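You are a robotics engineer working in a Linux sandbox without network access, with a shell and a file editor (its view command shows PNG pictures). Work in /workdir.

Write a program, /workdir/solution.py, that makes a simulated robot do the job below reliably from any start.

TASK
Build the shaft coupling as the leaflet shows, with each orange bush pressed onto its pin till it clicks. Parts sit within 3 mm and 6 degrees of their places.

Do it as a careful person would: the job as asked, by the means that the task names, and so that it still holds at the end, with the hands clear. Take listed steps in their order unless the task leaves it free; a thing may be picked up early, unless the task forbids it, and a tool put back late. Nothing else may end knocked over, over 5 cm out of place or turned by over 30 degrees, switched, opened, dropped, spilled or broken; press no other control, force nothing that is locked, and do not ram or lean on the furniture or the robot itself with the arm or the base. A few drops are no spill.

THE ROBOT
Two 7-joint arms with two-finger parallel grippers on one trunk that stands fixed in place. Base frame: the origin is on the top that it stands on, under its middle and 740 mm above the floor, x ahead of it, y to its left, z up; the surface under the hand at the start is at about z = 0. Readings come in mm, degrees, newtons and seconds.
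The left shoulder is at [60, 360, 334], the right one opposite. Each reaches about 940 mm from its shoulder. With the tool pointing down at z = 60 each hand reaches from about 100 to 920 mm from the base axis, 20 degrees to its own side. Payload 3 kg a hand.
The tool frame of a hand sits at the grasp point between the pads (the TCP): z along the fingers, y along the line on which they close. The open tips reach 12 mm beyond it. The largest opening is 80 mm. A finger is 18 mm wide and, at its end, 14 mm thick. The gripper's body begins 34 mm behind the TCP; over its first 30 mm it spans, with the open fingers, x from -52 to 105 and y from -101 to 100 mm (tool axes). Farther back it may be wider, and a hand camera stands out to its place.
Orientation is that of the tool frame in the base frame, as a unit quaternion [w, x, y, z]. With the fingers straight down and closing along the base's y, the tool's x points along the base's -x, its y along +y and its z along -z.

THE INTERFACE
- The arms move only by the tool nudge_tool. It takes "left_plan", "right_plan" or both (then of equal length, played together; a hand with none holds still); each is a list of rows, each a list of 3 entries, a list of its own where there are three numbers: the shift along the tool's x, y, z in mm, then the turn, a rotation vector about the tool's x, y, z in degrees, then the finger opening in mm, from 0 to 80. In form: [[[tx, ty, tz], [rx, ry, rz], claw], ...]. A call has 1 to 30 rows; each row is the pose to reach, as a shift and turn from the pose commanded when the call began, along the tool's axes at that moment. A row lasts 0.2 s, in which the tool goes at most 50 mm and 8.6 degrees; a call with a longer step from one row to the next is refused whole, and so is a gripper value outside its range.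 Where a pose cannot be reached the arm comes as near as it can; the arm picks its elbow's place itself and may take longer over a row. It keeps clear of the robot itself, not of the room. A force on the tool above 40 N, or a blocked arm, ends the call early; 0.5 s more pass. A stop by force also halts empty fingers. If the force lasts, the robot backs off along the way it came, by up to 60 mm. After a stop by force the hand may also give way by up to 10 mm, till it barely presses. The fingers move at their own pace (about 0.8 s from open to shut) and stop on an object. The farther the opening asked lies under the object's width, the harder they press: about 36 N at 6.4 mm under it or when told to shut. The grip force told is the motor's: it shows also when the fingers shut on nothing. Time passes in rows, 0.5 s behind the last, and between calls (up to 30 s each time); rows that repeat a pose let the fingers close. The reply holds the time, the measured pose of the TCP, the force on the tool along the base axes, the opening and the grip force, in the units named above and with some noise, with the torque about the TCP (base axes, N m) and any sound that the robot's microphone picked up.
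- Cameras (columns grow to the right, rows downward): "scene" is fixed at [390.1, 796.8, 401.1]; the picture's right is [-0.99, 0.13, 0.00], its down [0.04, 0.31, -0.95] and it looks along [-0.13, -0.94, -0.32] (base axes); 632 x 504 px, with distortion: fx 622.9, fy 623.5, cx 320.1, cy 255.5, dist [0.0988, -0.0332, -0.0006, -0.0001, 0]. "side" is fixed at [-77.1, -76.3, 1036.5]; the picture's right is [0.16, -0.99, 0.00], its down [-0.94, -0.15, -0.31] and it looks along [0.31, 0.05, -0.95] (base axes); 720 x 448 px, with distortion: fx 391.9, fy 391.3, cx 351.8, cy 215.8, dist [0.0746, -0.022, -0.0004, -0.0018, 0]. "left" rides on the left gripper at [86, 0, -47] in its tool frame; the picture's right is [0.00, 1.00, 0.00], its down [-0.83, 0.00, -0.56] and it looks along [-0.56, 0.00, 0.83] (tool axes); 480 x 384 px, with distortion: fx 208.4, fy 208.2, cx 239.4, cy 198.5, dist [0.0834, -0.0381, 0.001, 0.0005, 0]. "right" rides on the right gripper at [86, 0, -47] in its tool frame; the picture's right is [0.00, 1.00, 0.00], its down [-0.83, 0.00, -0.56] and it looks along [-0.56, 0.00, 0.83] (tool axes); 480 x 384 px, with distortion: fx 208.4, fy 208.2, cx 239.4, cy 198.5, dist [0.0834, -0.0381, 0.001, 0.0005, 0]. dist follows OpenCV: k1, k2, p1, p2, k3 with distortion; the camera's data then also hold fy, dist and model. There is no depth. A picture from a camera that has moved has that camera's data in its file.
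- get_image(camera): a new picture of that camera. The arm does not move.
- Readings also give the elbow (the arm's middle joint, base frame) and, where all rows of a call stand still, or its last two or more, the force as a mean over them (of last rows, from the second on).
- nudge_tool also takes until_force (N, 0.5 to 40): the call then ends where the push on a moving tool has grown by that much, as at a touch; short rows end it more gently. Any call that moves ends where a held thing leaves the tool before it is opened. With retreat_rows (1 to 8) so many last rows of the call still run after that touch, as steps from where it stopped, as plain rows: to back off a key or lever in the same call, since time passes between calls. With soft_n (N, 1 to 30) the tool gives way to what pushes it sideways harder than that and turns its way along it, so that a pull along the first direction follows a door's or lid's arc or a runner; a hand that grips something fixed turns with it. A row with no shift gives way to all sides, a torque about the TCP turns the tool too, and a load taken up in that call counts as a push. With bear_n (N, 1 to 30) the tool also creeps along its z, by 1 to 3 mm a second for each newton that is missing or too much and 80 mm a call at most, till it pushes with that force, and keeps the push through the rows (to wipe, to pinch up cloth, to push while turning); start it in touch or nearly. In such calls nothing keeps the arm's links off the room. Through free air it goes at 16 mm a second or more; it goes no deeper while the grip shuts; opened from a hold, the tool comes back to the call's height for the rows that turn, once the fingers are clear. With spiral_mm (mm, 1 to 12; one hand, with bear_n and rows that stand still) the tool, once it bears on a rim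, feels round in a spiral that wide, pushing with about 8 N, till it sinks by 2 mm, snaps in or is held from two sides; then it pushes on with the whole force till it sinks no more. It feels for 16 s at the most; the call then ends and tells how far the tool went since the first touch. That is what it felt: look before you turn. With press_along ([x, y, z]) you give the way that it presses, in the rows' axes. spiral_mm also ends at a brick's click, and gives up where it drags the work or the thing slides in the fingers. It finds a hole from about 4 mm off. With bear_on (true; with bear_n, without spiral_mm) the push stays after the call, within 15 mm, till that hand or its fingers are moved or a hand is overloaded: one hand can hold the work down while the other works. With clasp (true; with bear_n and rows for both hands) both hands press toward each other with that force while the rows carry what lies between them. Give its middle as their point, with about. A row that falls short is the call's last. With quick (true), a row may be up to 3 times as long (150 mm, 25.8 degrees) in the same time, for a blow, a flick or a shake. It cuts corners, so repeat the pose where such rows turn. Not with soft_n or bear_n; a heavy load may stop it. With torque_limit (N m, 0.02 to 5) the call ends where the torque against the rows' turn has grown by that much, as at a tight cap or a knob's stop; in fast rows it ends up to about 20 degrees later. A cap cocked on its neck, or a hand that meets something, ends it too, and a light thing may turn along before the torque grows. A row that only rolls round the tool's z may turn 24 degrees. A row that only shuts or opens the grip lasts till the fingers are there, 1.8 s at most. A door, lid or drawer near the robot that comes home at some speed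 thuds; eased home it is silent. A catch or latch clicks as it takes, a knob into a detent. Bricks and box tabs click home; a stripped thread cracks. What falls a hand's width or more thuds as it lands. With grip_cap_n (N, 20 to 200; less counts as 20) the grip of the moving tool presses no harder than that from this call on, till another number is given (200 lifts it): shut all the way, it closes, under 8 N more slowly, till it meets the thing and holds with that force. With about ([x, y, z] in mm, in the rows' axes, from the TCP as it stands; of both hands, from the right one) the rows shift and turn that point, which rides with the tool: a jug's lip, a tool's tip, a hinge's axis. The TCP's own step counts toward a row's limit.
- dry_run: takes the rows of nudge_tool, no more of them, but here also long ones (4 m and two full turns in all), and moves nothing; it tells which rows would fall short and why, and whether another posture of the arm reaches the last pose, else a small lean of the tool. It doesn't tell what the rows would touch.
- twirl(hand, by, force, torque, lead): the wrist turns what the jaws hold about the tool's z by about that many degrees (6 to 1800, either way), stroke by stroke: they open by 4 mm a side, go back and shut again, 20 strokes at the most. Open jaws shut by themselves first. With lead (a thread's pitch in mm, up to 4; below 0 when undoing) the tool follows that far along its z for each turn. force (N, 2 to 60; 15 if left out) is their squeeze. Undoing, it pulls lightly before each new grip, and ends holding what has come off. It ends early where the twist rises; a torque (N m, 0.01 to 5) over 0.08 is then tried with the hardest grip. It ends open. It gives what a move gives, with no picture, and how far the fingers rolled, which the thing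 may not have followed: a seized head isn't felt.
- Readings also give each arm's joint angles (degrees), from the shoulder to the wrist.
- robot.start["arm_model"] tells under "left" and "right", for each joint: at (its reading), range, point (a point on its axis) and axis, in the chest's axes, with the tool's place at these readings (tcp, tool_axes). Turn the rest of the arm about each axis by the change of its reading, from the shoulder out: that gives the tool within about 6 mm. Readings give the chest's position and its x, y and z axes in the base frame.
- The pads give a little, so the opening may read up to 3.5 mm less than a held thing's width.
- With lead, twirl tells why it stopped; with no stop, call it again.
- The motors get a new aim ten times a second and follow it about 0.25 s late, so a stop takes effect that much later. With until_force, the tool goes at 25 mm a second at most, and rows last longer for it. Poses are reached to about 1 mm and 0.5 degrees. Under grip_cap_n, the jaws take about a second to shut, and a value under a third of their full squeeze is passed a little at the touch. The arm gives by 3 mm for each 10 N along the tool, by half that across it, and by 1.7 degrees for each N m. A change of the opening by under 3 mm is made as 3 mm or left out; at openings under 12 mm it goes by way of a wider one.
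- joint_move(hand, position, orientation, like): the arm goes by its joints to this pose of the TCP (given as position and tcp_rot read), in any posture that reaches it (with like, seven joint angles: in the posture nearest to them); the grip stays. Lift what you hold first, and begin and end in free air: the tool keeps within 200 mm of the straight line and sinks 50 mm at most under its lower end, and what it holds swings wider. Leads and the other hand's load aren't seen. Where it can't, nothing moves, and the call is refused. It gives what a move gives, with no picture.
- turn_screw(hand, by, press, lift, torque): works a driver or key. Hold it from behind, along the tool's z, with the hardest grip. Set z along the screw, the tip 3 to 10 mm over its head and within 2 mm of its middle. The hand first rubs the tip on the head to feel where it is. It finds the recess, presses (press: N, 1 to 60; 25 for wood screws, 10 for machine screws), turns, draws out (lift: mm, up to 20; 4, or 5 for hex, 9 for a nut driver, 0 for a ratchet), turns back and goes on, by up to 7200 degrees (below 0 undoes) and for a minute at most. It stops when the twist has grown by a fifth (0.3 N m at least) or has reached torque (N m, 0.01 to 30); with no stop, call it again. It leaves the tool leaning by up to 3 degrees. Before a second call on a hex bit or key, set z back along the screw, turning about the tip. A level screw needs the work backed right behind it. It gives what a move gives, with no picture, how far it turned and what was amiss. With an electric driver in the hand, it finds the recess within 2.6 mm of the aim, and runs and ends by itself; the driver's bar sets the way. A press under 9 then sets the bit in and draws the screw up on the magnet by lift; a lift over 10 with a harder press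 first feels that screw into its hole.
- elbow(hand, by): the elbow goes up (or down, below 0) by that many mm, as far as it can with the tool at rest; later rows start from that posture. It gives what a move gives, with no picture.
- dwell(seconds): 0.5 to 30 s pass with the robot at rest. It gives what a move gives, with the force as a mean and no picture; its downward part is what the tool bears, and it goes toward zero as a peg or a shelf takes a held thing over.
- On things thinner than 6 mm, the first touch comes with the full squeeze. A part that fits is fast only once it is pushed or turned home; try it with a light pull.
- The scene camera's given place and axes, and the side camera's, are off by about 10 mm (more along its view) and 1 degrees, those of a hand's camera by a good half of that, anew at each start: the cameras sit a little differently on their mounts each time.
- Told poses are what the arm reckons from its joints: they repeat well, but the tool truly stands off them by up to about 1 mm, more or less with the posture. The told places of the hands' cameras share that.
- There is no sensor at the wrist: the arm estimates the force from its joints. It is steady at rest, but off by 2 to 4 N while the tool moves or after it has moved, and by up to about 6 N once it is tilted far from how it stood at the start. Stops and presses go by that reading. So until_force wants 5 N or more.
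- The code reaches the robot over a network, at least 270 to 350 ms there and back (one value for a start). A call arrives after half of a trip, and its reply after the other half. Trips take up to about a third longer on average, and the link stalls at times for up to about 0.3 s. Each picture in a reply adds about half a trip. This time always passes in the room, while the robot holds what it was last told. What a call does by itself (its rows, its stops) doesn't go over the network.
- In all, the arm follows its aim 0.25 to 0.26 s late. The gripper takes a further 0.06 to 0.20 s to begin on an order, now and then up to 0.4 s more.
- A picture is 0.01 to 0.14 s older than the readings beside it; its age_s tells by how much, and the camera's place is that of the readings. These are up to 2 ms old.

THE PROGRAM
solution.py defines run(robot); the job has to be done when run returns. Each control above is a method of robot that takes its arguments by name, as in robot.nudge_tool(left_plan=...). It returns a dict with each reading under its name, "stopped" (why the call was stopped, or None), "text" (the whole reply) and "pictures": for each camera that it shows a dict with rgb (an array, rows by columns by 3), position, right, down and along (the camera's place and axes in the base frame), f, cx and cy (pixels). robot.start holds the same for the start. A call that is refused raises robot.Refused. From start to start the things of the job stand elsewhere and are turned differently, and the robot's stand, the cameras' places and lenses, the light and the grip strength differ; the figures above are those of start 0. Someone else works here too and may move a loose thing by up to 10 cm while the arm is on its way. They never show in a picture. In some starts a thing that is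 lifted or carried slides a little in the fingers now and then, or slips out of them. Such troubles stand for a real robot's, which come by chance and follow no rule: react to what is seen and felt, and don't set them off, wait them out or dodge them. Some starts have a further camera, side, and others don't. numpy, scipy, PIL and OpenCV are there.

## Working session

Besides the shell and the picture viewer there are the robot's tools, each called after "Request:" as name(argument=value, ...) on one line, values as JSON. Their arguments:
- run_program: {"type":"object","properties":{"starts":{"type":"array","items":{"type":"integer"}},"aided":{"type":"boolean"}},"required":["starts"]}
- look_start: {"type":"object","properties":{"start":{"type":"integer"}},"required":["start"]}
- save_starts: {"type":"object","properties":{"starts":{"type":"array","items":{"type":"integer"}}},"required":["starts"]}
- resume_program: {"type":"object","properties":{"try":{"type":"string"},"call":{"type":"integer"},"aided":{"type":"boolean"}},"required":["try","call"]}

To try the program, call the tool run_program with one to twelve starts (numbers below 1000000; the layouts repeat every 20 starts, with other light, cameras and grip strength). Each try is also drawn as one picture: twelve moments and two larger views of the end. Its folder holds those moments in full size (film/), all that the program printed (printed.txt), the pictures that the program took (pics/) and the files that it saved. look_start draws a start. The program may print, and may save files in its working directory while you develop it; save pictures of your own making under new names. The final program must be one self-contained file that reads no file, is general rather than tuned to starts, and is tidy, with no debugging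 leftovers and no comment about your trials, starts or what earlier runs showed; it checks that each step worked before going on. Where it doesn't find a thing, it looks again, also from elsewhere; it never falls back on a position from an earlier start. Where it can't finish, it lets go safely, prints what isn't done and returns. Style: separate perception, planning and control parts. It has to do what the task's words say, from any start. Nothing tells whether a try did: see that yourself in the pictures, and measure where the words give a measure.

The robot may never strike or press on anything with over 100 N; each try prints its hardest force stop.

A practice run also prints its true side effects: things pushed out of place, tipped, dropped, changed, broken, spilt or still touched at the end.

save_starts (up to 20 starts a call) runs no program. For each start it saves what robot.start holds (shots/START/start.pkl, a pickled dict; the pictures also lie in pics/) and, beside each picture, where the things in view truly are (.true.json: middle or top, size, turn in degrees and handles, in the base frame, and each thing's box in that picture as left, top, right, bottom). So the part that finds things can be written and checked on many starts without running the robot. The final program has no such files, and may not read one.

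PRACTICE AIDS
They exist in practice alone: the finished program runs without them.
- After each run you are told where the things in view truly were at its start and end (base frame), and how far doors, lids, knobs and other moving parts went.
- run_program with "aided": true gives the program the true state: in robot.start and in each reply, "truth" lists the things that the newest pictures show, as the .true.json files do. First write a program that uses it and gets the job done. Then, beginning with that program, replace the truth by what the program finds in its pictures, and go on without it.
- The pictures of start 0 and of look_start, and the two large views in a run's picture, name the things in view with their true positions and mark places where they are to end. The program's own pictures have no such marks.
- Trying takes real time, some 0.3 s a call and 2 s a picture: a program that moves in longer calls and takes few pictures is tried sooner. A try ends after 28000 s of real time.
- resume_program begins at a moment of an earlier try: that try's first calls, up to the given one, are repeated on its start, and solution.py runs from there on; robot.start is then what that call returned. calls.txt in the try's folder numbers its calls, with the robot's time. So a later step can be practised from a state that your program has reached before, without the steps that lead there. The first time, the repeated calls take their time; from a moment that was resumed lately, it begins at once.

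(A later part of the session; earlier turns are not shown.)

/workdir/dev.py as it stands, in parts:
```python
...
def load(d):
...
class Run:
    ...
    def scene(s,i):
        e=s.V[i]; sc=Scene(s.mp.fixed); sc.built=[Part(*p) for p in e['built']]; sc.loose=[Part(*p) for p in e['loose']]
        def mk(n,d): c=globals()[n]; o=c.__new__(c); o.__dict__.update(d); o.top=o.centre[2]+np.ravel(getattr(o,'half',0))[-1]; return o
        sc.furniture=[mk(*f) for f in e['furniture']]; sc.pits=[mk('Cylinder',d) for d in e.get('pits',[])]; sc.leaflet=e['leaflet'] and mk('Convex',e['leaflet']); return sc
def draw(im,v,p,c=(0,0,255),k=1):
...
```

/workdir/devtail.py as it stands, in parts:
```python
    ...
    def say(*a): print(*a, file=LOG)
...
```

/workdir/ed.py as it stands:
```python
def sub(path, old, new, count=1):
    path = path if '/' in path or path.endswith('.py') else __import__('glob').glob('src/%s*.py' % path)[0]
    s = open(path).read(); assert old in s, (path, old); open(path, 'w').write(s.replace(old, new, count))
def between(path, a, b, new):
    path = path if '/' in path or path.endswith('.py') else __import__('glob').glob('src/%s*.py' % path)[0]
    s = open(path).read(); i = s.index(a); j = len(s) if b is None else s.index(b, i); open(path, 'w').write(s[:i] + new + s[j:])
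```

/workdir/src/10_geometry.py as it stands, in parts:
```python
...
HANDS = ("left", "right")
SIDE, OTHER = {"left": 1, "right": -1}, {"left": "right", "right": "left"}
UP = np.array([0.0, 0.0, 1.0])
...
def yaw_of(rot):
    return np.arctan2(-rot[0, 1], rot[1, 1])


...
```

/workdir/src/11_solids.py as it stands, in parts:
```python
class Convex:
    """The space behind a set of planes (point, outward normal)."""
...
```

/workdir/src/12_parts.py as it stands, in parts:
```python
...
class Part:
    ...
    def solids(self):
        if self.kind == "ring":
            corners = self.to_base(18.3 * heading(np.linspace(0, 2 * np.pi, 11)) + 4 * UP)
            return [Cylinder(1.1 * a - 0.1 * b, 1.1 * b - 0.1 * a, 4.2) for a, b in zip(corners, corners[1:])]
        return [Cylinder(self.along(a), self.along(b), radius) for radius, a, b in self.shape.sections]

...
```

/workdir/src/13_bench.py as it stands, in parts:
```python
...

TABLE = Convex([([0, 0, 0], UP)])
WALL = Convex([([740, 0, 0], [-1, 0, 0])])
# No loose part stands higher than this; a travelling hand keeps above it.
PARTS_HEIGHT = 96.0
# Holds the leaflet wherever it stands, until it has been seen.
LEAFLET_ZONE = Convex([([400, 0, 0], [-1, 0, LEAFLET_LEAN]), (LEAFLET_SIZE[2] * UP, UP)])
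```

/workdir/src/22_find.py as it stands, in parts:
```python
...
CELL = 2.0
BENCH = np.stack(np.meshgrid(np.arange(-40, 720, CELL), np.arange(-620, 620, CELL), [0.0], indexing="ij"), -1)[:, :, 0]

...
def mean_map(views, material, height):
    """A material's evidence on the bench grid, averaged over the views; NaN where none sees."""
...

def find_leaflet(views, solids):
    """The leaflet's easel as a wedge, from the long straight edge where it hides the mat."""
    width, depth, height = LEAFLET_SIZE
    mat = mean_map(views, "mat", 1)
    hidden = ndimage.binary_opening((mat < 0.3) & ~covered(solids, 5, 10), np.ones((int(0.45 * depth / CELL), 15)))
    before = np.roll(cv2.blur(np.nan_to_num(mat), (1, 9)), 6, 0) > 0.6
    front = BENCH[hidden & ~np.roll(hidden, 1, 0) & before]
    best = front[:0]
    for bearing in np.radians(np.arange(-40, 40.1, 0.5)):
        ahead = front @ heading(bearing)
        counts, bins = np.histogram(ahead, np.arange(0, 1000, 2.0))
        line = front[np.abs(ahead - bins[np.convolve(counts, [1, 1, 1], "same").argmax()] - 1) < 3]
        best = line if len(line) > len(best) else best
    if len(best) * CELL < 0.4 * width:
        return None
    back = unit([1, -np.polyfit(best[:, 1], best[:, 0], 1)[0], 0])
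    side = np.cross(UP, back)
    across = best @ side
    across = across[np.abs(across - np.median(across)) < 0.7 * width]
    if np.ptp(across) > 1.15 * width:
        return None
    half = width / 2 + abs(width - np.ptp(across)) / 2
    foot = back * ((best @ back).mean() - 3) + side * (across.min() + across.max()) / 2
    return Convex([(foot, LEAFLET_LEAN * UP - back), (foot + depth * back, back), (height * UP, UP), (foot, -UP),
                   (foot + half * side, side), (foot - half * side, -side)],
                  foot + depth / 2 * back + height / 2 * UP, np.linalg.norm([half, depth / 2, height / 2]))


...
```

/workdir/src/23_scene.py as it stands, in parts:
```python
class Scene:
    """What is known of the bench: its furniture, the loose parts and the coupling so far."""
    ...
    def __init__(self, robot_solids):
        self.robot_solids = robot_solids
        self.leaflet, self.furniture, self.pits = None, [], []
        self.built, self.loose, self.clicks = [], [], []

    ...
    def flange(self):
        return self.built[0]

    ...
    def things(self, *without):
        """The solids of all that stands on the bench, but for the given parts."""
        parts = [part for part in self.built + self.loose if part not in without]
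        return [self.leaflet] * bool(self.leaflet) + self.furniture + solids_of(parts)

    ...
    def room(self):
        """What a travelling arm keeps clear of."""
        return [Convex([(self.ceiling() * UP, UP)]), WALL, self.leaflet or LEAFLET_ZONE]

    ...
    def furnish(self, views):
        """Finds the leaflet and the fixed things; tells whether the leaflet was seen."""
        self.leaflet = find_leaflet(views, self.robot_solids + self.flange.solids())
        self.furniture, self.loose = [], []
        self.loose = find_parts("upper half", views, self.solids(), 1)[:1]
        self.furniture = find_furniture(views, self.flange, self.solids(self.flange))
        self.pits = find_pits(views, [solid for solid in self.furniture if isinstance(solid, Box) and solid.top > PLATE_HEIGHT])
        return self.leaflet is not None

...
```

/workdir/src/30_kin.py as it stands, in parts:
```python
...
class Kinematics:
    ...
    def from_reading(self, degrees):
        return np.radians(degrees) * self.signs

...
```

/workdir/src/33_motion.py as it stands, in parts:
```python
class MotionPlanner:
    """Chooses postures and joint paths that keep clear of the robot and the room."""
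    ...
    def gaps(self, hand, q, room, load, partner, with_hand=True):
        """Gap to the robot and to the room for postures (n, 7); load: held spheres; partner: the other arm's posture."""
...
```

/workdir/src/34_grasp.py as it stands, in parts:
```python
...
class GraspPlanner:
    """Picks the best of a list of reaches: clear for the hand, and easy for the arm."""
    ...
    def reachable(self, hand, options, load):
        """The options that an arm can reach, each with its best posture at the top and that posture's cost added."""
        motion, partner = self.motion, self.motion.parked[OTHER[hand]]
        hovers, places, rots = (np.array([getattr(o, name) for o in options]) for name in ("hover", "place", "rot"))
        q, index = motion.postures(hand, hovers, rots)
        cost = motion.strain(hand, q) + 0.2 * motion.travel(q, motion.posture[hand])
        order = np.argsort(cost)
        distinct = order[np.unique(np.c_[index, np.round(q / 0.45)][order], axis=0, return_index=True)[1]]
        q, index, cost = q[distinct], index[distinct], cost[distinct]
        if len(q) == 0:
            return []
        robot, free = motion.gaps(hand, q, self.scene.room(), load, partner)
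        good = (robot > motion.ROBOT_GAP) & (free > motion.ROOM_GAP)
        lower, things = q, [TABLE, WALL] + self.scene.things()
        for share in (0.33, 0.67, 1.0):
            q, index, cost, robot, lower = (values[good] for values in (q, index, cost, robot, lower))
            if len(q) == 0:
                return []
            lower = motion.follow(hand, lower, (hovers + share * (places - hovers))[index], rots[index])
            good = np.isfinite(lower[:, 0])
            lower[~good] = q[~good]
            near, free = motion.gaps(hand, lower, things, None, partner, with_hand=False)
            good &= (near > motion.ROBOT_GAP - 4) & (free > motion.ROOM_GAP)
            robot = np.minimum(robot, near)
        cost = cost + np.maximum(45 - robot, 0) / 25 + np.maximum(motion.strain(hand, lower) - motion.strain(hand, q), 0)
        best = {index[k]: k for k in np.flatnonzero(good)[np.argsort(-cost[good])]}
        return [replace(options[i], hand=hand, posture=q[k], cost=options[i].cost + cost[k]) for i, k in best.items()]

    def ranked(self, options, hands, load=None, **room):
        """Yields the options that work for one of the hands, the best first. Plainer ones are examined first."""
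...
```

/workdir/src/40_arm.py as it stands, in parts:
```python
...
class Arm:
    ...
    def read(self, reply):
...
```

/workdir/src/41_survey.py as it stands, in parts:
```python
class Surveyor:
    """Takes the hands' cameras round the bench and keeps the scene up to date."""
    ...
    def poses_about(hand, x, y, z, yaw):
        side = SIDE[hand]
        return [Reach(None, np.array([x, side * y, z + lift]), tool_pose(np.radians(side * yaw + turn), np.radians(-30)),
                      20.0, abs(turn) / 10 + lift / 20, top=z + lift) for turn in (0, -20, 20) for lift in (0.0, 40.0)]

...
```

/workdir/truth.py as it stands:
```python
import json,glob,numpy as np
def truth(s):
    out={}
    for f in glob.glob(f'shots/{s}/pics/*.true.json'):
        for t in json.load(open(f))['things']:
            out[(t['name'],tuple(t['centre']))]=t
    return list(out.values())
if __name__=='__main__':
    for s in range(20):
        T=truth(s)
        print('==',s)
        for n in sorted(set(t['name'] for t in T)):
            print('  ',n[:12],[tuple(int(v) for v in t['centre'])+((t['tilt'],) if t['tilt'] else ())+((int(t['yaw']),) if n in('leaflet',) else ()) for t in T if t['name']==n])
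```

```bash
cd /workdir && cat src/11_solids* src/20_view* && grep -n "LEAFLET_SIZE\b.*=" src/*
```

```text
class Convex:
    """The space behind a set of planes (point, outward normal)."""

    def __init__(self, planes, centre=(0, 0, 0), reach=np.inf):
        self.normals = unit([normal for _, normal in planes])
        self.offsets = np.einsum("ij,ij->i", self.normals, np.array([p for p, _ in planes], float))
        self.centre, self.reach = np.asarray(centre, float), reach

    def distance(self, points):
        return (points @ self.normals.T - self.offsets).max(-1)

    def crossing(self, eye, rays, margin=0.0):
        """Where each line eye + t * ray enters and leaves the solid, as values of t."""
        slope = rays @ self.normals.T
        t = (self.offsets + margin - self.normals @ eye) / np.where(np.abs(slope) < 1e-9, 1e-9, slope)
        return np.where(slope <= -1e-9, t, -np.inf).max(-1), np.where(slope > -1e-9, t, np.inf).min(-1)


class Box(Convex):
    """An upright box."""

    def __init__(self, centre, size, z_range, yaw=0.0):
        centre = np.array([centre[0], centre[1], np.mean(z_range)])
        self.half = np.array([size[0], size[1], z_range[1] - z_range[0]]) / 2
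        self.rot, self.top = axis_turn(yaw, 2), z_range[1]
        planes = [(centre + s * half * axis, s * axis) for half, axis in zip(self.half, self.rot.T) for s in (-1, 1)]
        super().__init__(planes, centre, np.linalg.norm(self.half))

    def distance(self, points):
        out = np.abs((points - self.centre) @ self.rot) - self.half
        return np.linalg.norm(np.maximum(out, 0), axis=-1) + np.minimum(out.max(-1), 0)


class Cylinder:
    """A flat-ended cylinder between two points."""

    def __init__(self, a, b, radius):
        a, b = np.asarray(a, float), np.asarray(b, float)
        self.centre, self.axis = (a + b) / 2, unit(b - a)
        self.half, self.radius = np.linalg.norm(b - a) / 2, radius
        self.reach, self.top = np.hypot(self.half, radius), max(a[2], b[2])

    def distance(self, points):
        offset = points - self.centre
        along = offset @ self.axis
        side = np.sqrt(np.maximum((offset ** 2).sum(-1) - along ** 2, 0)) - self.radius
        end = np.abs(along) - self.half
        return np.hypot(np.maximum(side, 0), np.maximum(end, 0)) + np.minimum(np.maximum(side, end), 0)

    def crossing(self, eye, rays, margin=0.0):
        offset = eye - self.centre
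        height, climb = offset @ self.axis, rays @ self.axis
        a = np.maximum((rays ** 2).sum(-1) - climb ** 2, 1e-9)
        b = rays @ offset - climb * height
        square = b * b - a * (offset @ offset - height ** 2 - (self.radius + margin) ** 2)
        root = np.sqrt(np.maximum(square, 0))
        climb = np.where(np.abs(climb) < 1e-9, 1e-9, climb)
        middle, span = -height / climb, (self.half + margin) / np.abs(climb)
        enter = np.where(square > 0, np.maximum((-b - root) / a, middle - span), np.inf)
        return enter, np.minimum((root - b) / a, middle + span)


def sphere_chain(a, b, radius, count):
    return [[*p, radius] for p in np.linspace(a, b, count)]


def clearance(solids, points, radii=0.0, horizon=80.0):
    """Least gap between the solids and each set of spheres (..., n, 3), up to the horizon."""
    flat = points.reshape(-1, 3)
    slack = horizon + np.max(radii)
    low, high = flat.min(0) - slack, flat.max(0) + slack
    gap = np.full(points.shape[:-2], horizon)
    for solid in solids:
        if np.all(solid.centre + solid.reach > low) and np.all(solid.centre - solid.reach < high):
            gap = np.minimum(gap, (solid.distance(points) - radii).min(-1))
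    return gap


def shadowed(solids, eye, points, margin=0.0, depth=1.0):
    """Which points (n, 3) have one of the solids between them and the eye."""
    hidden = np.zeros(len(points), bool)
    if len(points) == 0 or len(solids) == 0:
        return hidden
    rays = points - eye
    middle = unit(rays.mean(0))
    spread = np.arccos(np.clip(unit(rays) @ middle, -1, 1)).max()
    towards = np.array([solid.centre for solid in solids]) - eye
    size = (np.array([solid.reach for solid in solids]) + 2 * abs(margin)) / np.linalg.norm(towards, axis=1)
    apart = np.arccos(np.clip(unit(towards) @ middle, -1, 1))
    for index in np.flatnonzero((size >= 1) | (apart < spread + np.arcsin(np.minimum(size, 1)))):
        enter, leave = solids[index].crossing(eye, rays, margin)
        hidden |= (enter < leave) & (enter < depth) & (leave > 0)
    return hidden

# =============================================================================
# Perception
# =============================================================================


def ramp(value, low, high):
    """0 at low, 1 at high, linear between."""
    return np.clip((value - low) / (high - low), 0, 1)


def against_mat(rgb):
    """The picture divided by the mat's local colour, which takes out light and colour cast."""
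    picture = rgb.astype(np.float32) + 4
    small = cv2.resize(picture, None, fx=0.125, fy=0.125, interpolation=cv2.INTER_AREA)
    tint = np.log(small[..., ::2] / small[..., 1:2])
    green = (tint[..., 0] < -0.12) & (tint[..., 1] < 0.2) & (tint[..., 1] < -0.6 * tint[..., 0])
    if green.sum() < 20:
        green[:] = True
    usual = np.median(tint[green], 0)
    weight = (np.abs(tint - usual).max(-1) < 0.1) & green
    weight = (weight if weight.sum() >= 20 else green).astype(np.float32)
    overall = (small * weight[..., None]).sum((0, 1)) / weight.sum()
    total = cv2.GaussianBlur(small * weight[..., None], (0, 0), 4) + 0.01 * overall
    mat = total / (cv2.GaussianBlur(weight, (0, 0), 4)[..., None] + 0.01)
    return picture / cv2.resize(mat, rgb.shape[1::-1], interpolation=cv2.INTER_LINEAR)


def colour_maps(rgb):
    """Per material, how surely each pixel shows it (0 to 1), and a channel that has its edges."""
    relative = against_mat(rgb)
    r, g, b = cv2.split(cv2.GaussianBlur(relative, (0, 0), 0.7))
    red, blue = np.log((r + 0.08) / (g + 0.08)), np.log((b + 0.08) / (g + 0.08))
    strength, hue = np.hypot(red, blue), np.degrees(np.arctan2(-blue, red))
    plain = ramp(blue, 0.3, 0.2) * ramp(blue, -0.4, -0.25) * ramp(red, 0.65, 0.5)
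    evidence = {
        "mat": ramp(np.abs(red), 0.2, 0.12) * ramp(np.abs(blue), 0.2, 0.12) * ramp(g, 0.45, 0.6),
        "dark": ramp(g - 1.1 * np.clip(red, 0, 0.3), 0.66, 0.48) * plain,
        "orange": ramp(strength, 0.5, 0.68) * ramp(np.abs(hue - 22), 21, 15),
        "brass": ramp(strength, 0.4, 0.58) * ramp(np.abs(hue - 62), 23, 17),
        "steel": ramp(r, 1.05, 1.35) * ramp(red, 0.1, 0.2) * plain,
    }
    r, g, b = cv2.split(relative)
    edges = {"dark": 0.3 * r - g - 0.3 * b, "orange": 0.4 * (r - g) - 0.8 * b,
             "brass": 0.2 * (r + g) - 1.1 * b, "steel": 0.5 * r}
    return evidence, edges


def finger_solids(place, rot, opening):
    """The two fingers, each as a tip and a widening root."""
    solids = []
    for side in (-1, 1):
        inner = opening / 2
        for (z0, y0, x0), (z1, y1, x1) in (((12, 14, 9), (-7, 16, 9.5)), ((-7, 16, 9.5), (-40, 35, 12))):
            planes = [([0, inner, z0], [0, -1, 0]), ([0, 0, z0], [0, 0, 1]), ([0, 0, z1], [0, 0, -1]),
                      ([0, inner + y0, z0], [0, z0 - z1, y1 - y0]),
                      ([x0, 0, z0], [z0 - z1, 0, x1 - x0]), ([-x0, 0, z0], [z1 - z0, 0, x1 - x0])]
            axes = rot * [1, side, 1]
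            solids.append(Convex([(place + axes @ p, axes @ n) for p, n in planes],
                                 place + axes @ [0, inner + y1 / 2, (z0 + z1) / 2], 28))
    return solids


class Mount:
    """Where a hand's camera sits in the tool frame: first as told, then as measured."""

    def __init__(self, picture, place, rot):
        self.told = rot.T @ picture_axes(picture)
        self.turn = self.told.copy()
        self.offset = rot.T @ (np.asarray(picture["position"]) - place)


def picture_axes(picture):
    axes = np.stack([picture["right"], picture["down"], picture["along"]], 1)
    return Rotation.from_matrix(axes).as_matrix()


class View:
    """One picture of a hand camera, with the pose it was taken from."""

    def __init__(self, picture, mount, place, opening):
        self.mount, self.place = mount, np.asarray(place, float)
        self.rot = picture_axes(picture) @ mount.told.T
        self.in_the_way = finger_solids(self.place, self.rot, opening)
        self.focal = np.array([picture["f"], picture.get("fy", picture["f"])])
        self.middle = np.array([picture["cx"], picture["cy"]])
        self.lens = picture.get("dist", np.zeros(5))
        self.size = np.array(picture["rgb"].shape[1::-1])
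        self.evidence, self.edges = colour_maps(picture["rgb"])
        self.brightness = self.edges["steel"]

    @property
    def eye(self):
        return self.place + self.rot @ self.mount.offset

    @property
    def axes(self):
        return self.rot @ self.mount.turn

    def distort(self, flat):
        k1, k2, p1, p2, k3 = self.lens
        x, y = flat[..., 0], flat[..., 1]
        square = np.minimum(x * x + y * y, 2.4)
        gain = 1 + square * (k1 + square * (k2 + square * k3))
        return np.stack([x * gain + 2 * p1 * x * y + p2 * (square + 2 * x * x),
                         y * gain + 2 * p2 * x * y + p1 * (square + 2 * y * y)], -1)

    def project(self, points):
        local = (points - self.eye) @ self.axes
        flat = np.clip(local[..., :2] / np.maximum(local[..., 2:], 1e-3), -5, 5)
        return self.distort(flat) * self.focal + self.middle

    def on_plane(self, pixels, height):
        """The points at a height that the pixels look at."""
        wanted = (pixels - self.middle) / self.focal
        flat = wanted
        for _ in range(6):
            flat = flat + wanted - self.distort(flat)
        rays = np.concatenate([flat, np.ones_like(flat[..., :1])], -1) @ self.axes.T
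        return self.eye + rays * (height - self.eye[2]) / np.minimum(rays[..., 2:], -0.02)

    def in_frame(self, pixels, border=3):
        return np.all((pixels > border) & (pixels < self.size - 1 - border), -1)

    def sees(self, points, solids=(), margin=1.5):
        """Which points are in the picture and behind neither the hand nor the solids."""
        seen = self.in_frame(self.project(points))
        seen[seen] = ~shadowed(self.in_the_way + list(solids), self.eye, points[seen], margin)
        return seen

    def blind_to(self, material, solids):
        """The same view, without a material's evidence where the hand or the solids account for it."""
        evidence, view = self.evidence[material].copy(), copy(self)
        pixels = np.argwhere(evidence > 0)[:, ::-1]
        known = pixels[shadowed(self.in_the_way + solids, self.eye, self.on_plane(pixels, 0), 2.5)]
        evidence[known[:, 1], known[:, 0]] = 0
        view.evidence = {**self.evidence, material: evidence}
        return view

    @staticmethod
    def sample(channel, pixels):
        return ndimage.map_coordinates(channel, [pixels[..., 1], pixels[..., 0]], order=1, mode="nearest")
src/12_parts.py:48:LEAFLET_SIZE, LEAFLET_LEAN = (420.0, 195.0, 268.0), 0.56
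```

```bash
cd /workdir && cat devtail.py t48.py t10.py sm.py t53.py
```

```text
# ---- dev harness (not part of the final program) ----
import pickle, sys, time, traceback
_real_run = run
def run(robot):
    LOG = open('log.txt', 'w', buffering=1); V = []; S = dict(n=0, truth=None, t=0, job=None); t0 = time.time()
    np.set_printoptions(precision=1, suppress=True, linewidth=200)
    def who():
        f, out = sys._getframe(2), []
        while f:
            if f.f_code.co_name in ('take','seat','push_in','confirm','press','put_down','look_around','calibrate','survey','park','rise','line_up','recover','search','look_with_load','release','grip','let_go'): out.append(f.f_code.co_name)
            f = f.f_back
        return '<'.join(out[:2])
    def say(*a): print(*a, file=LOG)
    class Proxy:
        start, Refused = robot.start, robot.Refused
        def __getattr__(self, name):
            def call(**k):
                S['n'] += 1
                try: r = getattr(robot, name)(**k)
                except robot.Refused as e: say(S['n'], name, who(), 'REFUSED', e); raise
                h = k.get('hand') or k.get('camera') or ('left' if 'left_plan' in k else 'right')
                ex = [l for l in r['text'].split('\n') if not l.startswith(('time_s','left_','right_','chest','left joints','right joints','stops so far','taken'))]
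                if name == 'get_image': S['pic'] = r['pictures'][h]; S['truth'] = r.get('truth'); say(S['n'], 'look', h[0], who(), 'view', len(V))
                elif name == 'dry_run':
                    if 'fall short' in r['text']: say(S['n'], 'dry', ex)
                else:
                    A = S['job'].rig.arms[h]
                    goal = k['position'] if 'position' in k else A.aim + A.aim_rot @ k[h + '_plan'][-1][0]
                    q = np.array(r[h + '_joint angles'])
                    say(S['n'], 'jm' if 'like' in k else 'go', h[0], who(), 't%.0f' % r['time_s'], np.array(goal), 'err', np.array(r[h + '_position']) - goal, 'F', r[h + '_wrist_force'], 'w', r[h + '_width'],
                        ('q %s dq %.0f' % (q.round().astype(int), np.abs(q - k['like']).max())) if 'like' in k else '', [e[:150] for e in ex] or '')
                return r
            return call
    NAME = {'ring':'brass','bush':'orange','upper half':'upper','bar':'line','pin':'drive','lower half':'lower'}
    def err(p):
        T = [t for t in S['truth'] or [] if t['name'].startswith(NAME[p.kind])]
        if not T: return '%s %s' % (p.kind, p.middle)
        t = min(T, key=lambda t: np.linalg.norm(np.array(t['centre']) - p.middle))
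        return '%s %s off %s tilt %.0f/%s%s' % (p.kind, p.middle, p.middle - t['centre'], np.degrees(np.arccos(np.clip(p.axis[2], -1, 1))), t['tilt'], ' yaw %.1f' % wrap(np.degrees(yaw_about_z(p.rot)) - t['yaw'], 30) if p.shape.holes else '')
    def after(cls, name, fn):
        old = getattr(cls, name)
        def new(self, *a, **k):
            r = old(self, *a, **k); fn(self, r, *a); return r
        setattr(cls, name, new)
    pk = lambda p: p and (p.kind, p.place.copy(), p.rot.copy())
    def looked(arm, v):
        sc = S['job'].scene
        V.append(dict(n=S['n'], hand=arm.hand, who=who(), pic={k: (cv2.imencode('.png', x)[1] if k == 'rgb' else x) for k, x in S['pic'].items()}, place=arm.place, rot=arm.rot, width=arm.width, truth=S['truth'], held=pk(arm.held),
                      built=[pk(p) for p in sc.built], loose=[pk(p) for p in sc.loose], furniture=[(type(s).__name__, vars(s)) for s in sc.furniture], pits=[vars(s) for s in sc.pits], leaflet=sc.leaflet and vars(sc.leaflet)))
    after(Arm, 'look', looked)
    after(Arm, 'grip', lambda a, r, h, reach: say('   GRIP', r, a.taken_by and a.taken_by.hold.name, 'held', h.place, h.axis * 57.3, err(h.seen_from(a.place, a.rot))))
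    after(Handler, 'look_with_load', lambda s, r: say('   HELD', s.rig.arm.held.place, s.rig.arm.held.axis * 57.3, err(s.rig.arm.carried)))
    after(Scene, 'measure_seat', lambda s, r, *a: say('   SEAT', r.place, err(s.flange)))
    after(Job, 'confirm', lambda s, r, *a: say('   DONE', err(s.scene.built[-1]), 'click', s.rig.arm.clicked, 'real %.0f' % (time.time() - t0)))
    def lf(s, r, *a):
        t = [t for v in V for t in v['truth'] or [] if t['name'] == 'leaflet']
        say('   LEAFLET', s.leaflet and s.leaflet.centre, t and t[0]['centre'], 'pits', len(s.pits), 'furniture', [(*b.centre[:2].round().tolist(), round(float(b.top))) for b in s.furniture if isinstance(b, Box)])
    after(Scene, 'furnish', lf)
    def perch(*a):
        r = find_perched0(*a)
        for p in r: say('   PERCHED', err(p), np.array(likeness(p, a[1], a[2])) * 100)
        return r
    find_perched0 = globals()['find_perched']; globals()['find_perched'] = perch
    oa = Job.advance
    def advance(s):
        if time.time() - t0 > LIMIT: print('DEV: time limit'); return False
        return oa(s)
    Job.advance = advance
    if DROP:
        rng, seat0, dropped = np.random.default_rng(int(abs(robot.start['left_position'][1]) * 10)), Handler.seat, []
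        def seat(s):
            arm, sc = s.rig.arm, s.scene; kind = arm.held.kind
            if dropped.count(kind) >= DROP.get(kind, 0) or rng.uniform() > 0.6: return seat0(s)
            dropped.append(kind)
            boxes = [b for b in sc.furniture if isinstance(b, Box) and b.top > 11]
            u = rng.uniform()
            at = sc.flange.place + rng.normal(0, 35, 3) if u < 0.5 else boxes[rng.integers(len(boxes))].centre + rng.normal(0, 20, 3) if u < 0.7 else arm.place + rng.uniform(0, 0.6) * (sc.flange.place - arm.place)
            at = np.array([*at[:2], arm.place[2] + 5])
            s.rig.go_over(s.rig.choices([Reach(None, at, axis_turn(a, 2) @ arm.rot, 0, abs(a), top=at[2]) for a in np.radians(np.arange(-180, 180, 30))]))
            say('   FORCED DROP', kind, arm.place)
            arm.held = None; arm.set_fingers(arm.width + 15); arm.set_fingers(0.0)
            raise Setback('forced drop of a ' + kind)
        Handler.seat = seat
    after(Scene, 'update', lambda s, r, *a: say('   SCENE', ' '.join('%s%s(%d,%d,%d)' % (p.kind[:2], '' if p.upright else '_', *p.middle) for p in s.loose), 'built', len(s.built), 'missing', s.missing()))
    after(Rig, 'go_over', lambda s, r, *a: say('   REACH', r and (r.part and r.part.kind, r.hand, r.place, 'yaw %.0f tilt %.0f cost %.1f' % (np.degrees(yaw_of(r.rot)), np.degrees(np.arccos(min(1, -r.rot[2, 2]))), r.cost), round(r.opening), r.slanted, r.hold.name)) if r is None or r.part else None)
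    old = Setback.__init__
    Setback.__init__ = lambda s, m: (old(s, m), say('!!! SETBACK', m))[0]
    oi = Job.__init__
    def init(s, r): S['job'] = s; oi(s, r)
    Job.__init__ = init
    try: _real_run(Proxy())
    except Exception: say(traceback.format_exc()); print(traceback.format_exc()[-300:])
    finally:
        pickle.dump(dict(views=V, mounts={h: vars(a.mount) for h, a in S['job'].rig.arms.items()}), open('views.pkl', 'wb'))
        print('calls', S['n'], 'views', len(V), 'real %.0f s' % (time.time() - t0), 'cpu %.0f' % time.process_time())
from dev import *
for d in sorted(glob.glob('runs/%s*'%sys.argv[1])):
    R=Run(d); n=max(i for i,e in enumerate(R.V) if e['who'].startswith(('survey','calibrate')))+1
    sc=R.scene(n); sc.built=sc.built[:1]; V=[R.view(i) for i,e in enumerate(R.V[:n]) if e['who']=='survey']; sc.furnish(V); sc.update(V)
    T={tuple(t['centre']):t for v in V for t in v.truth}; V[0].truth=list(T.values())
    E=[(np.linalg.norm(true_of(V[0],p)['centre']-p.middle),p) for p in sc.loose]
    print(d[5:],len(sc.loose),sc.missing(),'upper',[(p.middle-true_of(V[0],p)['centre']) for p in sc.loose if p.kind=='upper half'],[(p.kind,p.middle,round(e)) for e,p in E if e>6],flush=True)
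exec(open('dev.py').read())
from truth import truth
NAME={'ring':'brass','bush':'orange','upper half':'upper','bar':'line','pin':'drive'}
for s in map(int,sys.argv[1:]) if sys.argv[1:] else range(20):
    st=pickle.load(open(f'shots/{s}/start.pkl','rb')); mp=MotionPlanner(st); sc=Scene(mp.fixed); gp=GraspPlanner(mp,sc); T=truth(s)
    mp.posture=dict(mp.parked)
    lf=[t for t in T if t['name']=='leaflet'][0]; back=heading(np.radians(lf['yaw']+90)); side=np.cross(UP,back); foot=np.array([*lf['centre'][:2],0])-99*back
    sc.leaflet=Convex([(foot,LEAFLET_LEAN*UP-back),(foot+195*back,back),(268*UP,UP),(foot+212*side,side),(foot-212*side,-side)])
    sc.built=[standing('lower half',[2000,0,0])]
    for t in T:
        for k in NAME:
            if t['name'].startswith(NAME[k]): sc.loose.append(standing(k,[*t['centre'][:2],0]))
    t0=time.time(); out=''
    for k in STEPS:
        for p in [p for p in sc.loose if p.kind==k]:
            o=pick_options(p); r=[next(gp.ranked(o,HANDS,without=[p]),None)]
            b=min([x for x in r if x],key=lambda x:x.cost,default=None)
            if b:
                pass
            if b is None or b.cost>4.5: out+=' | %s %s n=%d '%(k,p.place[:2].astype(int),len(o))+('NONE' if b is None else '%s %.1f p%.0f%s %s z%.0f'%(b.hand[0],b.cost,np.degrees(np.arcsin(-b.rot[2,0])),'s'*b.slanted,b.hold.name,b.place[2]))
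        sc.loose=[p for p in sc.loose if p.kind!=k]
    print(s,'%.0fs'%(time.time()-t0),out,flush=True)
# short summary of a batch: python sm.py 018
import sys,glob,re
for d in sorted(glob.glob('runs/%s*'%sys.argv[1])):
    L=open(d+'/log.txt').read().split('\n'); out=[]; n=0
    for l in L:
        m=re.match(r'(\d+) ',l)
        if m: n=int(m[1])
        if 'GRIP' in l: w=l.split(); k=re.search(r'\] (ring|pin|bush|upper|bar)',l)[1]; out.append(k[:2]+{'FIT':'','STAND':'^','SHIFT':'~','None':''}[w[2]]+('' if w[1]=='True' else '?'))
        elif 'DONE' in l: out[-1]+='+' if 'bush' not in l or 'click True' in l else '+(noclick)'
        elif 'SETBACK' in l: out.append('[%d %s]'%(n,l[12:]))
        elif 'PERCHED' in l: out.append('<perch %d>'%n)
        elif 'Traceback' in l: out.append('CRASH')
        elif ' dry ' in l: out.append('dry%d'%n)
        elif 'REFUSED' in l: out.append('ref%d'%n)
        elif 'REACH None' in l: out.append('noreach%d'%n)
        elif ' press ' in l and 'look' in l: out.append('press%d'%n)
        elif 'spiral' in l or 'since the first touch' in l: out.append('spiral%d'%n)
    print(d[5:],n,' '.join(out))
import pickle,glob,sys,numpy as np
# things that moved a little, or tipped, while not in the hand
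for d in sorted(sum((glob.glob('runs/%s*'%a) for a in sys.argv[1:]),[])):
    V=pickle.load(open(d+'/views.pkl','rb'))['views']; known=[]; out=[]
    for e in V:
        for t in e['truth'] or []:
            c=np.array(t['centre'])
            if c[2]>48 and t['name']!='leaflet' or (e['held'] and np.linalg.norm(c-e['place'])<80): continue
            near=[k for k in known if k['name']==t['name'] and np.linalg.norm(k['centre']-c)<(16 if t['name'].startswith(('drive','orange')) else 35)]
            if not near: known.append(dict(t,n=e['n'])); continue
            k=min(near,key=lambda k:np.linalg.norm(k['centre']-c))
            if np.linalg.norm(k['centre']-c)>2.4 or abs(k['tilt']-t['tilt'])>4: out.append('%s %d-%d %s %s tilt %d>%d'%(t['name'][:9],k['n'],e['n'],np.array(k['centre']).astype(int),(c-k['centre']).astype(int),k['tilt'],t['tilt']))
            k.update(t,n=e['n'])
    if out: print(d[5:],' | '.join(out))
```

```bash
cd /workdir && cat > e.py <<'EOF'
from ed import *
sub('13','''WALL = Convex([([740, 0, 0], [-1, 0, 0])])
''','')
sub('13','''TABLE = Convex''','''def wall_at(x):
    return Convex([([x, 0, 0], [-1, 0, 0])])


TABLE = Convex''')
sub('13','''# Holds the leaflet wherever it stands, until it has been seen.
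LEAFLET_ZONE = ''','''# These hold the wall and the leaflet wherever they stand, until they have been seen.
WALL_ZONE = wall_at(640.0)
LEAFLET_ZONE = ''')
sub('22','np.arange(-40, 720, CELL)','np.arange(-40, 800, CELL)')
sub('22','''def find_leaflet(views''','''def find_wall(views):
    """The wall behind the bench, which stands where the mat ends."""
    mat = ndimage.binary_opening(mean_map(views, "mat", 0) > 0.6, np.ones((7, 31)))
    return wall_at(BENCH[mat][:, 0].max()) if mat.any() else WALL_ZONE


def find_leaflet(views''')
sub('23','self.leaflet, self.furniture, self.pits = None, [], []','self.wall, self.leaflet, self.furniture, self.pits = WALL_ZONE, None, [], []')
sub('23','return [self.leaflet] * bool(self.leaflet) + self.furniture','return [self.wall] + [self.leaflet] * bool(self.leaflet) + self.furniture')
sub('23','UP, UP)]), WALL, self.leaflet','UP, UP)]), self.wall, self.leaflet')
sub('23','''        """Finds the leaflet and the fixed things; tells whether the leaflet was seen."""
        self.leaflet = find_leaflet(views, self.robot_solids + self.flange.solids())''','''        """Finds the wall, the leaflet and the fixed things; tells whether the leaflet was seen."""
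        self.wall = find_wall(views)
        self.leaflet = find_leaflet(views, [self.wall] + self.robot_solids + self.flange.solids())''')
sub('34','[TABLE, WALL] + self.scene.things()','[TABLE] + self.scene.things()')
EOF
python e.py
python - <<'EOF'
import re
s=open('/workdir/devtail.py').read()
s=s.replace("say('   LEAFLET', ","say('   LEAFLET wall', -s.wall.offsets, ").replace("leaflet=sc.leaflet and vars(sc.leaflet)))","leaflet=sc.leaflet and vars(sc.leaflet), wall=float(-sc.wall.offsets[0])))")
open('/workdir/devtail.py','w').write(s)
s=open('/workdir/dev.py').read()
s=s.replace("sc.leaflet=e['leaflet'] and mk('Convex',e['leaflet']); return sc","sc.leaflet=e['leaflet'] and mk('Convex',e['leaflet']); sc.wall=wall_at(e.get('wall',766.)); return sc")
open('/workdir/dev.py','w').write(s)
s=open('/workdir/t48.py').read()
s=s.replace("print(d[5:],len","print(d[5:],'wall',-sc.wall.offsets[0]-sc.flange.place[0].round(),'lf',sc.leaflet and sc.leaflet.centre[:2].round(),len")
open('/workdir/t48.py','w').write(s)
s=open('/workdir/t10.py').read()
s=s.replace("    t0=time.time(); out=''","    sc.wall=wall_at([t for t in T if t['name'].startswith('lower')][0]['centre'][0]+432)\n    t0=time.time(); out=''")
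open('/workdir/t10.py','w').write(s)
EOF
(timeout 560 python t48.py 022 > o48.txt 2>&1 &) ; timeout 560 python t10.py; cat o48.txt
```

```text
Traceback (most recent call last):
  File "/workdir/t10.py", line 13, in <module>
    sc.wall=wall_at([t for t in T if t['name'].startswith('lower')][0]['centre'][0]+432)
                    ~~~~~~~~~~~~~~~~~~~~~~~~~~~~~~~~~~~~~~~~~~~~~~~^^^
IndexError: list index out of range
```

```bash
cd /workdir && sed -i "s/\[t for t in T if t\['name'\].startswith('lower')\]\[0\]\['centre'\]\[0\]+432/{0:712,4:712,14:712,16:712,3:664}.get(s,762)/" t10.py && timeout 560 python t10.py; cat o48.txt
```

```text
0 16s 
1 11s 
2 18s  | upper half [ 202 -448] n=2448 r 4.6 p-38s FIT z41
3 27s  | bush [ 165 -330] n=2400 l 12.5 p-58s STAND z22
4 21s 
5 13s 
6 18s 
7 13s 
8 13s 
9 11s 
10 20s 
11 9s 
12 9s 
13 11s 
14 13s 
15 17s 
16 22s  | bush [ 108 -246] n=2400 l 7.3 p30s STAND z19
17 12s 
18 14s 
19 13s 
022_start101 wall 434.0 lf [646.  98.] 15 [] upper [array([-1.38, -1.87, -0.  ])] [('pin', array([586.15, 383.58,   9.16]), 16)]
022_start103 wall 436.0 lf [505.   6.] 15 [] upper [array([-1.1 ,  0.89, -0.  ])] []
022_start106 wall 436.0 lf [621.  97.] 15 [] upper [array([-2.56,  0.18, -0.  ])] []
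022_start107 wall 434.0 lf [620. 122.] 15 [] upper [array([-1.5 , -2.81, -0.  ])] []
022_start108 wall 436.0 lf [634.  54.] 15 [] upper [array([-0.89, -1.39, -0.  ])] []
022_start109 wall 436.0 lf [ 642. -102.] 15 [] upper [array([-0.35, -0.27,  0.  ])] []
022_start111 wall 435.0 lf [649.  95.] 15 [] upper [array([-0.91, -0.26,  0.  ])] []
022_start112 wall 433.0 lf [ 636. -120.] 15 [] upper [array([-0.09,  0.6 , -0.  ])] []
022_start113 wall 434.0 lf [647. -35.] 15 [] upper [array([-1.42,  0.09,  0.  ])] []
```

```bash
cd /workdir && cat > t55.py <<'EOF'
from dev import *
exec(open('src/41_survey.py').read())
st=pickle.load(open('shots/3/start.pkl','rb')); mp=MotionPlanner(st); sc=Scene(mp.fixed); gp=GraspPlanner(mp,sc); mp.posture=dict(mp.parked)
for w in (640,740):
  sc.wall=wall_at(w)
  for sh in Surveyor.ROUND_SHIFTS:
    out=[]
    for pose in np.add(Surveyor.ROUND,sh):
        r=next(gp.ranked(Surveyor.poses_about('left',*pose),['left']),None)
        out.append(r and (r.place.astype(int).tolist(),round(np.degrees(yaw_of(r.rot))),round(r.cost,1)))
    print(w,out)
for s in range(20):
    st=pickle.load(open(f'shots/{s}/start.pkl','rb')); mp=MotionPlanner(st); sc=Scene(mp.fixed)
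    q={h:mp.arms[h].from_reading(st[h+'_joint angles']) for h in HANDS}
    print(s,st['left_position'],st['right_position'],[round(mp.gaps(h,q[h][None],[sc.wall],None,q[OTHER[h]])[1][0]) for h in HANDS])
EOF
python t55.py; cat o48.txt | tail -3
```

```text
640 [([420, 420, 230], 0, np.float64(0.4)), ([500, 340, 300], 70, np.float64(2.7)), ([280, 400, 230], 0, np.float64(1.1)), ([170, 160, 230], -60, np.float64(1.0)), ([260, 40, 230], -30, np.float64(0.5)), ([420, 170, 230], 0, np.float64(0.7))]
640 [([380, 370, 270], 25, np.float64(0.4)), ([460, 290, 300], 95, np.float64(0.7)), ([240, 350, 270], 25, np.float64(1.5)), ([130, 110, 270], -35, np.float64(0.7)), ([220, -10, 270], -5, np.float64(0.7)), ([380, 120, 270], 25, np.float64(0.7))]
640 [([400, 470, 250], -25, np.float64(0.6)), ([480, 390, 280], 45, np.float64(0.6)), ([260, 450, 250], -25, np.float64(1.6)), ([150, 210, 250], -85, np.float64(1.7)), ([240, 90, 250], -55, np.float64(0.3)), ([400, 220, 250], -25, np.float64(0.4))]
740 [([420, 420, 230], 0, np.float64(0.4)), ([500, 340, 300], 70, np.float64(2.7)), ([280, 400, 230], 0, np.float64(1.1)), ([170, 160, 230], -60, np.float64(1.0)), ([260, 40, 230], -30, np.float64(0.5)), ([420, 170, 230], 0, np.float64(0.7))]
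740 [([380, 370, 270], 25, np.float64(0.4)), ([460, 290, 300], 95, np.float64(0.7)), ([240, 350, 270], 25, np.float64(1.5)), ([130, 110, 270], -35, np.float64(0.7)), ([220, -10, 270], -5, np.float64(0.7)), ([380, 120, 270], 25, np.float64(0.7))]
740 [([400, 470, 250], -25, np.float64(0.6)), ([480, 390, 280], 45, np.float64(0.6)), ([260, 450, 250], -25, np.float64(1.6)), ([150, 210, 250], -85, np.float64(1.7)), ([240, 90, 250], -55, np.float64(0.3)), ([400, 220, 250], -25, np.float64(0.4))]
0 [521.6, 223.1, 349.2] [561.9, -256.8, 354.7] [46, 6]
1 [542.0, 328.5, 315.8] [567.8, -171.9, 342.6] [26, 0]
2 [519.5, 209.2, 282.8] [569.0, -290.8, 300.8] [49, -1]
3 [470.4, 282.9, 321.5] [563.4, -145.6, 361.7] [80, 4]
4 [590.8, 246.9, 331.3] [459.3, -241.8, 358.7] [-23, 80]
5 [537.3, 270.9, 319.0] [472.4, -212.0, 314.8] [31, 80]
6 [519.6, 314.7, 370.4] [617.6, -142.3, 360.3] [48, -50]
7 [528.3, 376.1, 281.3] [495.9, -156.2, 330.3] [40, 72]
8 [543.3, 203.2, 268.4] [529.8, -213.9, 277.9] [24, 38]
9 [500.5, 272.6, 290.4] [485.9, -199.0, 298.8] [67, 80]
10 [574.1, 76.7, 292.5] [470.6, -302.9, 289.4] [-7, 80]
11 [535.3, 245.1, 359.4] [548.1, -274.3, 323.6] [33, 20]
12 [557.4, 52.1, 301.6] [453.2, -487.0, 312.3] [11, 80]
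13 [598.8, 321.7, 366.6] [491.2, -193.9, 269.7] [-31, 77]
14 [568.2, 289.9, 310.0] [500.6, -247.3, 368.6] [0, 67]
15 [417.2, 561.6, 370.3] [569.5, 73.9, 350.8] [80, -2]
16 [516.8, 429.1, 311.1] [522.7, -33.4, 334.1] [51, 45]
17 [490.4, 412.5, 354.3] [572.2, -24.7, 279.7] [77, -4]
18 [606.9, 268.5, 275.8] [641.9, -239.2, 338.7] [-39, -74]
19 [547.9, 57.3, 298.7] [470.3, -435.9, 293.5] [20, 80]
022_start111 wall 435.0 lf [649.  95.] 15 [] upper [array([-0.91, -0.26,  0.  ])] []
022_start112 wall 433.0 lf [ 636. -120.] 15 [] upper [array([-0.09,  0.6 , -0.  ])] []
022_start113 wall 434.0 lf [647. -35.] 15 [] upper [array([-1.42,  0.09,  0.  ])] []
```

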